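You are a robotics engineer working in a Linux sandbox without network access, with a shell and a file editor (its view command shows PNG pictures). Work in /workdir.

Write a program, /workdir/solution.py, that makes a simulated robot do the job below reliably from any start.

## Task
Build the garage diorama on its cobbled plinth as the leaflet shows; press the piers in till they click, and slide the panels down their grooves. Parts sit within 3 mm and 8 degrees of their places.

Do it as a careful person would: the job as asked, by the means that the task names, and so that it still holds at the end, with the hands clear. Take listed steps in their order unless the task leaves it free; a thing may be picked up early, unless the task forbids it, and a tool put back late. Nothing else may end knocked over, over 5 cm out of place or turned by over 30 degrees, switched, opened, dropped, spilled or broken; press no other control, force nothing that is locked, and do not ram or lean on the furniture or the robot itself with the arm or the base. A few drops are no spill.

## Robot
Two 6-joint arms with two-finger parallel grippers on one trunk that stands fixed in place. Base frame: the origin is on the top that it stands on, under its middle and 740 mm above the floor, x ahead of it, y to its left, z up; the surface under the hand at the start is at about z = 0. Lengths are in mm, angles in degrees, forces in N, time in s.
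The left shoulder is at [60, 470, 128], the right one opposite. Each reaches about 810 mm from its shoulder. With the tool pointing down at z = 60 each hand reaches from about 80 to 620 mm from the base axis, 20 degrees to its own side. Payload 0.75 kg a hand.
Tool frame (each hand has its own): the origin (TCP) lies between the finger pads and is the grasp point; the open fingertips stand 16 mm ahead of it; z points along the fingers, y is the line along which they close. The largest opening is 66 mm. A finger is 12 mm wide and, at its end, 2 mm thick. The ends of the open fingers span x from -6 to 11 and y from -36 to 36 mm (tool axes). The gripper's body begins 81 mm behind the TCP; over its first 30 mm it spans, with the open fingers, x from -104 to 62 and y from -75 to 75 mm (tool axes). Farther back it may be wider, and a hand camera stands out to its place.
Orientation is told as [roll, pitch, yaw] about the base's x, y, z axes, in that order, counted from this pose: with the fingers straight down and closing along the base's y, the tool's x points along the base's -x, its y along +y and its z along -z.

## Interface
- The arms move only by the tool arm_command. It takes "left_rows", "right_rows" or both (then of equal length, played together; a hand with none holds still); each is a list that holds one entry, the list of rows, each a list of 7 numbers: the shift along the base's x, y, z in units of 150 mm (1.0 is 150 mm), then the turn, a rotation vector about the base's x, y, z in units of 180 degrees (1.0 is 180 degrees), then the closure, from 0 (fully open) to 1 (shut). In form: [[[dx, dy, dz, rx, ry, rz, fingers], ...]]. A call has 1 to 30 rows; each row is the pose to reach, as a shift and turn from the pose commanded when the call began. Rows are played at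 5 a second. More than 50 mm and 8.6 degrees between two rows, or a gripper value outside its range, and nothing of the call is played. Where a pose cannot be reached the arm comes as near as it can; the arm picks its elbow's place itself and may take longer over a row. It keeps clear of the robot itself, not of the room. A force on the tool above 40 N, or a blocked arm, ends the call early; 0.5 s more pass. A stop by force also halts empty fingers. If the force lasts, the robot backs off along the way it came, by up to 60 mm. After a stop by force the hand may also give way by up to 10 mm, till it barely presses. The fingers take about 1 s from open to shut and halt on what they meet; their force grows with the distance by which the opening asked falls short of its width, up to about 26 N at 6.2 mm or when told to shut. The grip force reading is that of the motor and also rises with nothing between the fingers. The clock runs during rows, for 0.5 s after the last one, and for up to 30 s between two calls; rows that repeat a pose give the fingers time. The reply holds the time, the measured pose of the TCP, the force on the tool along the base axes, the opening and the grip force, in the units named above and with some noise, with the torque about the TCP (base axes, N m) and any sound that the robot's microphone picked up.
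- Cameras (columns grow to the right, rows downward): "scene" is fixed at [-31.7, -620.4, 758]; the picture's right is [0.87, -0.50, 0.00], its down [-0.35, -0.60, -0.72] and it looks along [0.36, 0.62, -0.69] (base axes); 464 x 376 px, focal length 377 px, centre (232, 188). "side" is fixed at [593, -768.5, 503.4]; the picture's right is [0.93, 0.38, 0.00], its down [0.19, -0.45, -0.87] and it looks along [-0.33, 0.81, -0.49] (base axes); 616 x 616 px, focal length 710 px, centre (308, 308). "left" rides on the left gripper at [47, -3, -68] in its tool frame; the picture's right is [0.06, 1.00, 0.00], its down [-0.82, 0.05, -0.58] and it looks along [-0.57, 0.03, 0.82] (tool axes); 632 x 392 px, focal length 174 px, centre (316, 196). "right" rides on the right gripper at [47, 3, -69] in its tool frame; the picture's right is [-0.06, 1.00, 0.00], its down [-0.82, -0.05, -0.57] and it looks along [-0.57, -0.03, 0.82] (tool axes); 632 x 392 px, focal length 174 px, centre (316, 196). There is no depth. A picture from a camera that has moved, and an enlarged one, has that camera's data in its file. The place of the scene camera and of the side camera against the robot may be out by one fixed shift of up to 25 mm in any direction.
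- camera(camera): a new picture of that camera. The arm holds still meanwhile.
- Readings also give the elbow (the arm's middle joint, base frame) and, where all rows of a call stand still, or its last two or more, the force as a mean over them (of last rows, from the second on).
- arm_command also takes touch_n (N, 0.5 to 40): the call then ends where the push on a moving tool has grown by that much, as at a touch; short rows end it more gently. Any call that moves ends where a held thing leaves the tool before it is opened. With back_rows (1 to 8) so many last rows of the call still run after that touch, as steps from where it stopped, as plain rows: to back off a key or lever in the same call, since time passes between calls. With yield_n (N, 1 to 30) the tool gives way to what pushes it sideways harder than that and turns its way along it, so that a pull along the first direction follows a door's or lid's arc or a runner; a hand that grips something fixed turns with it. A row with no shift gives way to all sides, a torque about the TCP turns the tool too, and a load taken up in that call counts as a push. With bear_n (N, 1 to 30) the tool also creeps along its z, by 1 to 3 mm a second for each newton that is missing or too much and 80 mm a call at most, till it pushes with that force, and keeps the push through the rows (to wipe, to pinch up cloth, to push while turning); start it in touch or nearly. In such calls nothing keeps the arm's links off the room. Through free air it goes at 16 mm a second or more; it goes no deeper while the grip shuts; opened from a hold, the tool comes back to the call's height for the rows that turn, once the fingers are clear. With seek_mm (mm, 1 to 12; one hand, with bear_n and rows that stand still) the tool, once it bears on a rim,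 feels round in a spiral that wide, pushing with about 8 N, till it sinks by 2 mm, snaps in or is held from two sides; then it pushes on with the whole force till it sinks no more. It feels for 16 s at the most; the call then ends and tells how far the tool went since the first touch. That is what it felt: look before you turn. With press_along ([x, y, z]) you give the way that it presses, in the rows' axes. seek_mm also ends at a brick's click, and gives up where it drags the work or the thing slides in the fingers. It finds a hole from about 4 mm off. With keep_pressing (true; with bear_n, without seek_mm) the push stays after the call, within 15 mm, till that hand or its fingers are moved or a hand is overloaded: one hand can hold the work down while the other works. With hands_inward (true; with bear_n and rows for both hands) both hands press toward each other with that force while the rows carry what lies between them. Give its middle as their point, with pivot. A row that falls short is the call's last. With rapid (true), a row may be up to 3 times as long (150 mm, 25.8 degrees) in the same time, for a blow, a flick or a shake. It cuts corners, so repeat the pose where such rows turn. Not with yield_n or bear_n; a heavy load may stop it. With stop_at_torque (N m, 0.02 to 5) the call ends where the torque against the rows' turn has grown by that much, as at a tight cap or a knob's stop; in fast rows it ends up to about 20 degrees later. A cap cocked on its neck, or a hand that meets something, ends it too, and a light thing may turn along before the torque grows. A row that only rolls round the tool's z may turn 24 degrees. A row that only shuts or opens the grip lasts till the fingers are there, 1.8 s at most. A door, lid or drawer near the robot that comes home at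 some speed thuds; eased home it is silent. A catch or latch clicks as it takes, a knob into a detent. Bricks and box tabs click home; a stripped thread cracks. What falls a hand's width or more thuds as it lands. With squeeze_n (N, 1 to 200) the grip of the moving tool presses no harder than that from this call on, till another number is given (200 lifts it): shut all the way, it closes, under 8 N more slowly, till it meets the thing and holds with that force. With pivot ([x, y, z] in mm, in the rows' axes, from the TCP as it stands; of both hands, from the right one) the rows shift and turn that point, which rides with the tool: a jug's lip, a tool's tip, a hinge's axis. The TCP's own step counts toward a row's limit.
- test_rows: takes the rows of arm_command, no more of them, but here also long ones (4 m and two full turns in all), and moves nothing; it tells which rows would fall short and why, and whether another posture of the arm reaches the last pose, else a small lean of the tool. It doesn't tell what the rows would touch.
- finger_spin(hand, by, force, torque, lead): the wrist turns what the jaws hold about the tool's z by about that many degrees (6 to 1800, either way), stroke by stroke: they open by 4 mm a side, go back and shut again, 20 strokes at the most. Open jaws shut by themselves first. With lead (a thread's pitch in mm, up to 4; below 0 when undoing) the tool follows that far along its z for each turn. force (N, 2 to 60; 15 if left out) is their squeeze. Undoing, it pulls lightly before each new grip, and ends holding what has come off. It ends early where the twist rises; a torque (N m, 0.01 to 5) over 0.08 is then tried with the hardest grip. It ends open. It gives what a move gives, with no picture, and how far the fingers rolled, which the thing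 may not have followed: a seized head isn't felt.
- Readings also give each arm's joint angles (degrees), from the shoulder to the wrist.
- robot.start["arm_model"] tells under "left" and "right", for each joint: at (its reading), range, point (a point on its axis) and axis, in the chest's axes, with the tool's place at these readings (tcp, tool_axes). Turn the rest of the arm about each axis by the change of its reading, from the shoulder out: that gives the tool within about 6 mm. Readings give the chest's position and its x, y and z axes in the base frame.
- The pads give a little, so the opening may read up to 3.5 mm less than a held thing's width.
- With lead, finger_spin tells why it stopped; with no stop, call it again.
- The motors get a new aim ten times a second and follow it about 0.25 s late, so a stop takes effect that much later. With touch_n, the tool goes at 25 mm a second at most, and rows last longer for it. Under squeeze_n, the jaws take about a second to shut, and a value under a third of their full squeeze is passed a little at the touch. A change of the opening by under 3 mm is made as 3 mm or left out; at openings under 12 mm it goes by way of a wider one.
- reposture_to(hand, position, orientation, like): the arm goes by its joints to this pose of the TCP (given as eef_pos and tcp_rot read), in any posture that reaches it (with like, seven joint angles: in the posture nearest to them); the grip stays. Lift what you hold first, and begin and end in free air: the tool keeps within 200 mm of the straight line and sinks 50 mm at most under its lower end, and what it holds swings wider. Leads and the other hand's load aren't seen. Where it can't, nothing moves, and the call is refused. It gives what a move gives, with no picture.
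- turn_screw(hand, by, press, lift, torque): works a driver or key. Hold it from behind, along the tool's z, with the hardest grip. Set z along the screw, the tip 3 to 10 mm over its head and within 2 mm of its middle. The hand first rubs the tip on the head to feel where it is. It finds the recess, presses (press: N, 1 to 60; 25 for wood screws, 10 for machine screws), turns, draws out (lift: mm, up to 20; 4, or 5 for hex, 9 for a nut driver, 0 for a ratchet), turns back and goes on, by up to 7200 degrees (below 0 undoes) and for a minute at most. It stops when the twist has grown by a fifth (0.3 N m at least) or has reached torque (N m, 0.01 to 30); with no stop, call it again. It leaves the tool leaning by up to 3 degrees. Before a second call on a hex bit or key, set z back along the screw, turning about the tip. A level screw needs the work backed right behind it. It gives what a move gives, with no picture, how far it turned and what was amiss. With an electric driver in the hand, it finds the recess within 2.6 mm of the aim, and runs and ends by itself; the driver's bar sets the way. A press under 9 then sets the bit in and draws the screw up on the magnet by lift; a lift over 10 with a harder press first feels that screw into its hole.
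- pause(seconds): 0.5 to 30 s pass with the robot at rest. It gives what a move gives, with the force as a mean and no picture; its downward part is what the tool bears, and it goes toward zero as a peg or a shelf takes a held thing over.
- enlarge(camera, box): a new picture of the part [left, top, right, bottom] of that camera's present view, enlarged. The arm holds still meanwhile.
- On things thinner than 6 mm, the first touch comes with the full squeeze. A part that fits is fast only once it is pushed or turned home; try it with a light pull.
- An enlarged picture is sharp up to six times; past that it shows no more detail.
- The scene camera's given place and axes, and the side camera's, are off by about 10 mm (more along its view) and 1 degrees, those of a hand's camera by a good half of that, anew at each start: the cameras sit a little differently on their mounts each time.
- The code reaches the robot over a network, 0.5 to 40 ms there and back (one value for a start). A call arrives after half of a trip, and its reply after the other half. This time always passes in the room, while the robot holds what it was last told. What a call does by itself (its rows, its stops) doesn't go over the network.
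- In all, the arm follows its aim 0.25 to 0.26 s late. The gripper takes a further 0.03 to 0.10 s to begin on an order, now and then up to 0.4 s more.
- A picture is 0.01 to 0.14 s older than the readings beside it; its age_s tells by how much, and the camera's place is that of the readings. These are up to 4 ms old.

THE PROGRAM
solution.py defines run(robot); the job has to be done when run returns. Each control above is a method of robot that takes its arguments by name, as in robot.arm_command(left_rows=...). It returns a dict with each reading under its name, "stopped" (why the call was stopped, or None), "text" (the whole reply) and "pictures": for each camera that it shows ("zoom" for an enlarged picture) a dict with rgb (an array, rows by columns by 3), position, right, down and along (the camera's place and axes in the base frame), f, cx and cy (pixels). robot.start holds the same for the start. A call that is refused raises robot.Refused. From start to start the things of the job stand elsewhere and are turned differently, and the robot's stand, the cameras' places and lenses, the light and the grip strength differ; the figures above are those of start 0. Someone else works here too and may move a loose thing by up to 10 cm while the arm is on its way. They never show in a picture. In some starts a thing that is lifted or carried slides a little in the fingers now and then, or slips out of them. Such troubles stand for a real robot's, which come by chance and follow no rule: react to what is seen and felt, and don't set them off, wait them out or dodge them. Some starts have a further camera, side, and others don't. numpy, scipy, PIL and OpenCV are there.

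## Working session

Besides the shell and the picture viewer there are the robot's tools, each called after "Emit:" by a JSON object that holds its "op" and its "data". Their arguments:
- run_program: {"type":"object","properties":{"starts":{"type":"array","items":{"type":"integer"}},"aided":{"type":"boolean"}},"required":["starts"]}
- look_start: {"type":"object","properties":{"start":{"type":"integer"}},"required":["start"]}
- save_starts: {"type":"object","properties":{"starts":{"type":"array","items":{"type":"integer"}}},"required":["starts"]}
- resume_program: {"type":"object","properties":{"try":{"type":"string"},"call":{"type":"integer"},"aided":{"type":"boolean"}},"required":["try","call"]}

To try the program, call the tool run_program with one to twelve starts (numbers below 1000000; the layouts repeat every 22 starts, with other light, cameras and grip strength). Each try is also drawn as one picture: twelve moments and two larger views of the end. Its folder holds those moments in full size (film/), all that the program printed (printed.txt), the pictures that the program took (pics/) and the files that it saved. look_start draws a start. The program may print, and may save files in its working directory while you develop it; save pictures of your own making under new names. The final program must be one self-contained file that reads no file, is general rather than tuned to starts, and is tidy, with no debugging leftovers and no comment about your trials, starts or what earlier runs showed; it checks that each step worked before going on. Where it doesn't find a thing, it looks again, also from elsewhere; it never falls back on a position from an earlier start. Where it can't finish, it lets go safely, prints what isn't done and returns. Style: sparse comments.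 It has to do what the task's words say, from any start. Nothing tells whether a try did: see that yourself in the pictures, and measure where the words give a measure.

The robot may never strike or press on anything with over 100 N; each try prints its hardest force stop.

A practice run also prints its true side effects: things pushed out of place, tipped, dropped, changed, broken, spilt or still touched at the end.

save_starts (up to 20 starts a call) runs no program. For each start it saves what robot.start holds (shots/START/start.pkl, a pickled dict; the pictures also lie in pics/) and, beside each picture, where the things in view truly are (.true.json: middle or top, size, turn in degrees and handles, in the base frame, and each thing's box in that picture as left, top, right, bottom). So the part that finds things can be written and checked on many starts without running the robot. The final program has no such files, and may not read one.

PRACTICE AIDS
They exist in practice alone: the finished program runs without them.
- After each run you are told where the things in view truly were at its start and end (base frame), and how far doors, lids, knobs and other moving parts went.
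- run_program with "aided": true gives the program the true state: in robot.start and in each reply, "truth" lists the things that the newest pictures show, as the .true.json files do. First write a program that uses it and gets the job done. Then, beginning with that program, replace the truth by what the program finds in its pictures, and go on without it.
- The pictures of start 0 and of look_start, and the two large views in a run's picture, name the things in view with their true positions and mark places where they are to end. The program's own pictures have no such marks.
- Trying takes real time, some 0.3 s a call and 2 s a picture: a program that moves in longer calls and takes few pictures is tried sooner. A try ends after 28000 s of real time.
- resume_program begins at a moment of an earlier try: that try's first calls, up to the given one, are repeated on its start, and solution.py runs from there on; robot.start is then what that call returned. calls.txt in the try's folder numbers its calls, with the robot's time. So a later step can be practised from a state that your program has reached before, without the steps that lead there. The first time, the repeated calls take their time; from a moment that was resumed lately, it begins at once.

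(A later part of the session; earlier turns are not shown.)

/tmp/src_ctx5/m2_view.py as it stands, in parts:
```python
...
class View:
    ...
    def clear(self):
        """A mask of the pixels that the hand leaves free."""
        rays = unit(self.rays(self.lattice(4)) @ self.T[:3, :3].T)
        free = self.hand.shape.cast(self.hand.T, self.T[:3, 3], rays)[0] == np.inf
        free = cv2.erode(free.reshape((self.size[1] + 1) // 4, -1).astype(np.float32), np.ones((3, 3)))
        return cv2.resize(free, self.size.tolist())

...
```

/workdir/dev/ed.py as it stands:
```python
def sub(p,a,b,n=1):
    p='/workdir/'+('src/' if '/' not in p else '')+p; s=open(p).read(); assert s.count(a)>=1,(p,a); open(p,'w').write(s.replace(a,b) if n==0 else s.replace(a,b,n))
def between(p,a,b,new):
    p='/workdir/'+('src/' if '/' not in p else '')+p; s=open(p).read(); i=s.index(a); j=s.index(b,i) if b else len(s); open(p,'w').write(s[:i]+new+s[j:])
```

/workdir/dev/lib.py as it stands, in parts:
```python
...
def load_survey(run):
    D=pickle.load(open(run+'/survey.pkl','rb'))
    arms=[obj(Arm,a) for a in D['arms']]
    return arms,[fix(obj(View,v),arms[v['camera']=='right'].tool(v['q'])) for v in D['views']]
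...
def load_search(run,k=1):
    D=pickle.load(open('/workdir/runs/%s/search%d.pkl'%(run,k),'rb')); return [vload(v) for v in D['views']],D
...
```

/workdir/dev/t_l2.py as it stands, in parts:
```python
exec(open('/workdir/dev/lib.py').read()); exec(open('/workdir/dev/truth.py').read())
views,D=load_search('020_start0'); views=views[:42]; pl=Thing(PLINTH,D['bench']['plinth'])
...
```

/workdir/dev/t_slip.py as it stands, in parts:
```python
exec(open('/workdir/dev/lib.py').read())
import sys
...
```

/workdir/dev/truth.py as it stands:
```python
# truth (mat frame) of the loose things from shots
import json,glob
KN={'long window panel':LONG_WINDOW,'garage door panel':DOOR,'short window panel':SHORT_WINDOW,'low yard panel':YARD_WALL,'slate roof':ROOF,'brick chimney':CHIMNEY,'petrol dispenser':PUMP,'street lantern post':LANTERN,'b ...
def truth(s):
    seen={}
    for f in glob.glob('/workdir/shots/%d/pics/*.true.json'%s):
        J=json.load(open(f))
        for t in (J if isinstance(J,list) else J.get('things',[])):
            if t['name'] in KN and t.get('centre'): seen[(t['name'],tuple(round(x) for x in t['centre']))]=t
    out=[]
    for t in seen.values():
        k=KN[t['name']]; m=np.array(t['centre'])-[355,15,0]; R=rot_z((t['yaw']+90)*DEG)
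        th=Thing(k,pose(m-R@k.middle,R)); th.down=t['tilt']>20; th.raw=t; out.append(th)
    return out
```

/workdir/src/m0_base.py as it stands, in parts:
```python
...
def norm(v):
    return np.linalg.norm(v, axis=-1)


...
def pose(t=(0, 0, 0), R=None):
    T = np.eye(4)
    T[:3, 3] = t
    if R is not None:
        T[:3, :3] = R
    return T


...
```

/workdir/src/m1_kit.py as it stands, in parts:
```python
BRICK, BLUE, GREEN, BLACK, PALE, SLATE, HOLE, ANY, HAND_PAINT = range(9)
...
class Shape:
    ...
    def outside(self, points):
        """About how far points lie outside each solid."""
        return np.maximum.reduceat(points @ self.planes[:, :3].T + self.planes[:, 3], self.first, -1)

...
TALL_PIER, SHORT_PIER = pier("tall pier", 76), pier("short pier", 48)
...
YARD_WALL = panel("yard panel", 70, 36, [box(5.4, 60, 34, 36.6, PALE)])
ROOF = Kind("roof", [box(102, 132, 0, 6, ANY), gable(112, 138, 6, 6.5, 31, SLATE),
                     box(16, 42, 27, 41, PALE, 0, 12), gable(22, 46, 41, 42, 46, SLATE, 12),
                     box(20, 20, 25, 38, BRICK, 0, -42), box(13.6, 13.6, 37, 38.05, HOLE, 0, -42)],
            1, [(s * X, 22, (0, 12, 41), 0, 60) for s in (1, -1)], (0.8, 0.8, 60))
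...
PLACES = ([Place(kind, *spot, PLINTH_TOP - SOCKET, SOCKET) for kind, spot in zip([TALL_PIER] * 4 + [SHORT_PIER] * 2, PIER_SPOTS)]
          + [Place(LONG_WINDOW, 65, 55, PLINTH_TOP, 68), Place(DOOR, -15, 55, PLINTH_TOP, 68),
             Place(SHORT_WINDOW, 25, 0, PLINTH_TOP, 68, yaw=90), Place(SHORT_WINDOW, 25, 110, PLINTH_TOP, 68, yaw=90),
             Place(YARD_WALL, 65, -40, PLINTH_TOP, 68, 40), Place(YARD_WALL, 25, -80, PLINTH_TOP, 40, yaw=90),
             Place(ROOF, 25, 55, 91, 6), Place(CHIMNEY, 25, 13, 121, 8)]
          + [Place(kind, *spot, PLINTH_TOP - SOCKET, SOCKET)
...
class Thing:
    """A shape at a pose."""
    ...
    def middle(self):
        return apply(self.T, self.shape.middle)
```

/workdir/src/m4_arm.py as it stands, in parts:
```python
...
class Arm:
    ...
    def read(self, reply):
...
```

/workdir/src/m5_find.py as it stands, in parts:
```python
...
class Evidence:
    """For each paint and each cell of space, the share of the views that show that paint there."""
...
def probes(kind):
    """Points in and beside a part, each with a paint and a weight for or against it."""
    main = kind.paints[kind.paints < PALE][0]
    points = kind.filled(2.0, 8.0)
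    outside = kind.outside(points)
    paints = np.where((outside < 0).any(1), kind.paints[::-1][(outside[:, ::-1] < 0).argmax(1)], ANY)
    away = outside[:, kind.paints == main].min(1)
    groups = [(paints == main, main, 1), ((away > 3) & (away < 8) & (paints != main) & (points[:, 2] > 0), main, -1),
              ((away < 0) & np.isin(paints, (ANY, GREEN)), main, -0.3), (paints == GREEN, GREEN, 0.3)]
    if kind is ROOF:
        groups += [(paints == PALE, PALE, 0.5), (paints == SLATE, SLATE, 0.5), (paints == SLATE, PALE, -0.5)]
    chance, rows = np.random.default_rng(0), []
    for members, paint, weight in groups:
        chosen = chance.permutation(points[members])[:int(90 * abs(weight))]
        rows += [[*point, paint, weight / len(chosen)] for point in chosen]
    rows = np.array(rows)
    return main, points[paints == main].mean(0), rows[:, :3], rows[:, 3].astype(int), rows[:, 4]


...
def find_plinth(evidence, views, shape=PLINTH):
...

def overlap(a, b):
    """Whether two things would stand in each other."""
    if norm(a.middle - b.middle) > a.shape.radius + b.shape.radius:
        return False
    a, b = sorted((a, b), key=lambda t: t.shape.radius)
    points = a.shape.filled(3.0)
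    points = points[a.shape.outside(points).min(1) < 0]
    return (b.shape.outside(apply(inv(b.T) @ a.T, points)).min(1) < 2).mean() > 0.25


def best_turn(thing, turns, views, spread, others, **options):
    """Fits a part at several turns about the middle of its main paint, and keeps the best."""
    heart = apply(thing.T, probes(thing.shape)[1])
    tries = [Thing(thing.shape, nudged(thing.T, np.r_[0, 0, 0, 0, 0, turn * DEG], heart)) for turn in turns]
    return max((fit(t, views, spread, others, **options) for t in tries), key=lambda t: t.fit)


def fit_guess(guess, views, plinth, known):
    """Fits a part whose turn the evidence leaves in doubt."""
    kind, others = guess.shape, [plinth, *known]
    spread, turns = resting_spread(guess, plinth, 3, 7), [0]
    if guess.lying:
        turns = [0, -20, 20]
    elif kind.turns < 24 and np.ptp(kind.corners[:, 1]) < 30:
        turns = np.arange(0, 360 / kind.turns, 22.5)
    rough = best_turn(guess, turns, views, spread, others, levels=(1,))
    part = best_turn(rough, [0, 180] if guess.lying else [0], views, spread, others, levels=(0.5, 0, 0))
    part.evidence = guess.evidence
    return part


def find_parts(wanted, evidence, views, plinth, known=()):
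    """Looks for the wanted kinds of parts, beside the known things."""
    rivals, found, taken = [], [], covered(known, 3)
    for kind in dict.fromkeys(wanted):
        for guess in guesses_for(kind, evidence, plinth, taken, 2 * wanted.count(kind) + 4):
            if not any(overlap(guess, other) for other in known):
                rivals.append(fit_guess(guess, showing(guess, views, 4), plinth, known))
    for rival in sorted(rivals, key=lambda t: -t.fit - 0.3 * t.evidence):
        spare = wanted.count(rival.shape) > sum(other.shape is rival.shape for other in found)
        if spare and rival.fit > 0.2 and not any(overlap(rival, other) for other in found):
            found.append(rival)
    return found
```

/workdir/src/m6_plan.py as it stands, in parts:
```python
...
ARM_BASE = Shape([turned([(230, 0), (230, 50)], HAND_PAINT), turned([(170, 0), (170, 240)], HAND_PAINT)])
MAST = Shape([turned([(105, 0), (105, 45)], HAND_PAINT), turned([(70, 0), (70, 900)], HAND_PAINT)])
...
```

```bash
cd /workdir && cat > dev/t_find.py <<'E'
exec(open('/workdir/dev/lib.py').read()); exec(open('/workdir/dev/truth.py').read())
import sys,os
KIT=[p.kind for p in PLACES]
RIV=[]; _fg=fit_guess
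def fit_guess(*a): r=_fg(*a); RIV.append(r); return r
for run in sys.argv[1:]:
    run=run.replace('runs/','').split('/')[0]; s=int(run.split('start')[1]); T=truth(s%22); t0=time.time(); RIV.clear()
    views=load_search(run)[0] if os.path.exists('runs/%s/search1.pkl'%run) else load_survey('runs/'+run)[1]
    E=Evidence(views); pl=find_plinth(E,views); found=find_parts(KIT,E,views,pl)
    ok=[]; odd=[]
    for f in found:
        m=[t for t in T if t.shape is f.shape and norm(t.middle-f.middle)<(8 if t.down else 2.5)]
        (ok if m or f.shape is SHORT_PIER else odd).append(f)
    d=lambda f:'%s%s%.2f/%.2f'%(f.shape.name[:7],f.middle[:2].round().astype(int),f.fit,f.evidence)
    print(run,'%dv %.0fs'%(len(views),time.time()-t0),'plinth %.2f'%pl.fit,'n',len(found),'| weakest',' '.join(d(f) for f in sorted(ok,key=lambda t:t.fit)[:2]),'ev',d(min(ok,key=lambda t:t.evidence)),
      '| false',' '.join(d(f) for f in sorted([r for r in RIV if not any(overlap(r,f) for f in ok)],key=lambda t:-t.fit)[:2]))
    if odd: print('    ?? ',' '.join(d(f) for f in odd))
    miss=[(t.shape.name,t.middle.round()) for t in T if not any(f.shape is t.shape and norm(t.middle-f.middle)<8 for f in found)]
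    if miss: print('    missed',miss)
E
A="023_start0 023_start1 023_start3 026_start113 026_start117 026_start118"; B="018_start4 018_start5 018_start6 018_start7 018_start8"
(python3 dev/t_find.py $A > /tmp/o1 2>&1 &  python3 dev/t_find.py $B > /tmp/o2 2>&1; wait); cat /tmp/o1 /tmp/o2
```

```text
023_start0 42v 47s plinth 0.69 n 17 | weakest long wi[120 355]0.40/0.26 pump[ -30 -290]0.41/0.50 ev yard pa[-40 235]0.45/0.21 | false yard pa[  96 -144]0.24/0.18 yard pa[-42 112]0.21/0.18
    missed [('lantern', array([ -30., -360.,   58.]))]
023_start1 42v 45s plinth 0.78 n 17 | weakest yard pa[-40 355]0.39/0.22 long wi[121 355]0.41/0.21 ev long wi[121 355]0.41/0.21 | false yard pa[-42 112]0.22/0.20 door pa[-84 112]0.14/0.24
    missed [('lantern', array([ -30., -360.,   58.]))]
023_start3 58v 52s plinth 0.69 n 16 | weakest long wi[120 355]0.34/0.24 door pa[ 45 355]0.36/0.47 ev yard pa[-40 235]0.37/0.21 | false yard pa[-44 -79]0.21/0.20 door pa[ 92 259]0.12/0.19
    missed [('lantern', array([ -30., -360.,   58.]))]
026_start113 58v 49s plinth 0.77 n 16 | weakest yard pa[-40 235]0.37/0.20 door pa[ 45 355]0.38/0.54 ev yard pa[-40 235]0.37/0.20 | false yard pa[-39 343]0.25/0.17 door pa[ 83 375]0.18/0.19
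    ??  yard pa[-39 343]0.25/0.17
    missed [('yard panel', array([-40., 355.,  23.])), ('lantern', array([ -30., -360.,   58.]))]
026_start117 42v 26s plinth 0.73 n 17 | weakest long wi[120 355]0.41/0.22 yard pa[-40 235]0.42/0.24 ev long wi[120 355]0.41/0.22 | false yard pa[-40 113]0.26/0.20 yard pa[-40 343]0.25/0.18
    ??  yard pa[-40 113]0.26/0.20
    missed [('yard panel', array([-40., 355.,  23.])), ('lantern', array([ -30., -360.,   58.]))]
026_start118 42v 26s plinth 0.74 n 17 | weakest long wi[120 355]0.41/0.26 yard pa[-40 236]0.41/0.28 ev short w[ 46 228]0.46/0.24 | false yard pa[  45 -143]0.24/0.20 door pa[ 72 261]0.16/0.26
    missed [('lantern', array([ -30., -360.,   58.]))]
018_start4 26v 37s plinth 0.74 n 17 | weakest yard pa[-40 235]0.32/0.23 door pa[ 46 356]0.36/0.48 ev long wi[121 355]0.36/0.17 | false yard pa[127 387]0.20/0.25 short w[ 63 432]0.19/0.17
    ??  yard pa[127 387]0.20/0.25
    missed [('yard panel', array([-40., 355.,  23.])), ('lantern', array([ -30., -360.,   58.]))]
018_start5 26v 38s plinth 0.70 n 18 | weakest long wi[121 355]0.32/0.17 yard pa[-40 235]0.36/0.27 ev long wi[121 355]0.32/0.17 | false yard pa[129 387]0.22/0.23 yard pa[127 396]0.18/0.23
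    ??  yard pa[129 387]0.22/0.23
    missed [('yard panel', array([-40., 355.,  23.]))]
018_start6 26v 36s plinth 0.72 n 18 | weakest roof[ 133 -322]0.43/1.13 yard pa[-40 235]0.44/0.29 ev long wi[121 355]0.44/0.17 | false yard pa[127 375]0.27/0.22 lantern[-209 -448]0.21/0.45
    ??  lantern[-209 -448]0.21/0.45 yard pa[127 375]0.27/0.22
    missed [('yard panel', array([-40., 355.,  23.])), ('lantern', array([ -30., -360.,   58.]))]
018_start7 26v 40s plinth 0.78 n 17 | weakest yard pa[-40 235]0.44/0.24 short w[ 45 228]0.46/0.24 ev long wi[121 355]0.49/0.21 | false yard pa[-43 112]0.27/0.22 yard pa[-43  71]0.25/0.21
    ??  yard pa[-43 112]0.27/0.22
    missed [('yard panel', array([-40., 355.,  23.])), ('lantern', array([ -30., -360.,   58.]))]
018_start8 26v 39s plinth 0.73 n 17 | weakest long wi[120 355]0.40/0.17 pump[ -30 -289]0.44/0.51 ev long wi[120 355]0.40/0.17 | false yard pa[138 415]0.23/0.30 yard pa[128 386]0.21/0.26
    ??  yard pa[138 415]0.23/0.30
    missed [('yard panel', array([-40., 355.,  23.])), ('lantern', array([ -30., -360.,   58.]))]
```

```bash
cd /workdir && python3 - <<'E'
exec(open('/workdir/dev/ed.py').read())
sub('dev/t_find.py',"found=find_parts(KIT,E,views,pl)","found=find_parts(KIT,E,views,pl,[Thing(ARM_BASE,pose([-295,455,0])),Thing(ARM_BASE,pose([-295,-485,0])),Thing(MAST,pose([-355,-15,0]))])")
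sub('m5_find.py','''    if kind is ROOF:
        groups +=''','''    if kind is YARD_WALL:
        beside = outside[:, kind.paints == PALE].min(1)
        groups += [(paints == PALE, PALE, 0.4), ((beside > 3) & (beside < 8) & (points[:, 2] > 33), PALE, -0.4)]
    if kind is ROOF:
        groups +=''')
sub('m5_find.py','''def overlap(a, b):''','''def overlap(a, b, share=0.25, margin=2):''')
sub('m5_find.py','''.min(1) < 2).mean() > 0.25''','''.min(1) < margin).mean() > share''')
sub('m5_find.py','''    rough = best_turn(guess, turns, views, spread, others, levels=(1,))
    part = best_turn(rough, [0, 180] if guess.lying else [0], views, spread, others, levels=(0.5, 0, 0))
    part.evidence = guess.evidence
    return part
''','''    tries = []
    for aside in (0, -7, 7):
        start = Thing(kind, guess.T @ pose(aside * (Y if guess.lying else X)))
        rough = best_turn(start, turns, views, spread, others, levels=(1,))
        tries.append(best_turn(rough, [0, 180] if guess.lying else [0], views, spread, others, levels=(0.5, 0, 0)))
        if not 0.15 < tries[0].fit < 0.36:
            break
    part = max(tries, key=lambda thing: thing.fit)
    part.evidence = guess.evidence
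    return part
''')
sub('m5_find.py','''            if not any(overlap(guess, other) for other in known):
''','''            if not any(overlap(guess, other) for other in known) and not overlap(guess, plinth, 0.1, -1.5):
''')
sub('m5_find.py','''def find_parts(wanted, evidence, views, plinth, known=()):''','''def find_parts(wanted, evidence, views, plinth, known, least):''')
sub('m5_find.py','rival.fit > 0.2 and','rival.fit > least and')
sub('dev/t_find.py',"pose([-355,-15,0]))])","pose([-355,-15,0]))],0.2)")
E
A="023_start0 023_start1 023_start3 026_start113 026_start117 026_start118"; B="018_start4 018_start5 018_start6 018_start7 018_start8"
export OMP_NUM_THREADS=1 OPENBLAS_NUM_THREADS=1; (python3 dev/t_find.py $A > /tmp/o1 2>&1 &  python3 dev/t_find.py $B > /tmp/o2 2>&1; wait); cat /tmp/o1 /tmp/o2
```

```text
023_start0 42v 42s plinth 0.69 n 18 | weakest long wi[120 355]0.40/0.26 pump[ -30 -290]0.41/0.50 ev short w[ 45 228]0.42/0.23 | false door pa[-86 174]0.08/0.24
023_start1 42v 41s plinth 0.78 n 18 | weakest yard pa[-40 355]0.39/0.40 long wi[121 355]0.41/0.21 ev long wi[121 355]0.41/0.21 | false door pa[-84 112]0.14/0.24
023_start3 58v 43s plinth 0.69 n 17 | weakest long wi[120 355]0.34/0.24 door pa[ 45 355]0.36/0.47 ev short w[ 45 228]0.39/0.22 | false door pa[ 92 259]0.12/0.19 tall pi[ 37 316]0.11/0.49
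026_start113 58v 45s plinth 0.77 n 17 | weakest yard pa[-40 235]0.37/0.38 door pa[ 45 355]0.38/0.54 ev short w[ 45 228]0.41/0.23 | false door pa[ 83 375]0.18/0.19 door pa[ 93 315]0.11/0.22
026_start117 42v 38s plinth 0.73 n 18 | weakest yard pa[-40 355]0.39/0.38 long wi[120 355]0.41/0.22 ev long wi[120 355]0.41/0.22 | false door pa[ 83 320]0.11/0.23
026_start118 42v 44s plinth 0.74 n 18 | weakest long wi[120 355]0.41/0.26 yard pa[-40 236]0.41/0.44 ev short w[ 46 228]0.46/0.24 | false door pa[ 72 261]0.16/0.26
018_start4 26v 40s plinth 0.74 n 18 | weakest yard pa[-40 235]0.32/0.40 yard pa[-40 355]0.32/0.35 ev long wi[121 355]0.36/0.17 | false short w[ 63 432]0.19/0.17 yard pa[144 410]0.18/0.34
018_start5 26v 36s plinth 0.70 n 18 | weakest long wi[121 355]0.32/0.17 short w[120 228]0.37/0.27 ev long wi[121 355]0.32/0.17 | false chimney[130 405]0.21/0.42 yard pa[142 412]0.13/0.31
018_start6 26v 37s plinth 0.72 n 18 | weakest roof[ 133 -322]0.43/1.13 yard pa[-40 235]0.44/0.46 ev long wi[121 355]0.44/0.17 | false yard pa[132 401]0.23/0.24 door pa[ 91 308]0.14/0.33
018_start7 26v 38s plinth 0.78 n 18 | weakest yard pa[-40 355]0.33/0.39 yard pa[-40 235]0.44/0.42 ev long wi[121 355]0.49/0.21 | false yard pa[147 412]0.19/0.24 short w[ 62 422]0.19/0.17
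018_start8 26v 39s plinth 0.73 n 18 | weakest long wi[120 355]0.40/0.17 pump[ -30 -289]0.44/0.51 ev long wi[120 355]0.40/0.17 | false door pa[-78 173]0.12/0.28 door pa[-76 -61]0.12/0.30
```

```bash
cd /workdir && wc -l src/*.py && cat build.sh
```

```text
   97 src/m0_base.py
  172 src/m1_kit.py
  220 src/m2_view.py
  117 src/m3_fit.py
  282 src/m4_arm.py
  172 src/m5_find.py
  214 src/m6_plan.py
  180 src/m7_bench.py
  281 src/m8_carry.py
   88 src/m9_job.py
 1823 total
#!/bin/bash
# usage: build.sh [dev files...]
cd /workdir
cat src/m*.py "$@" > solution.py && python3 -c "import ast;ast.parse(open('solution.py').read())" && wc -l solution.py
```

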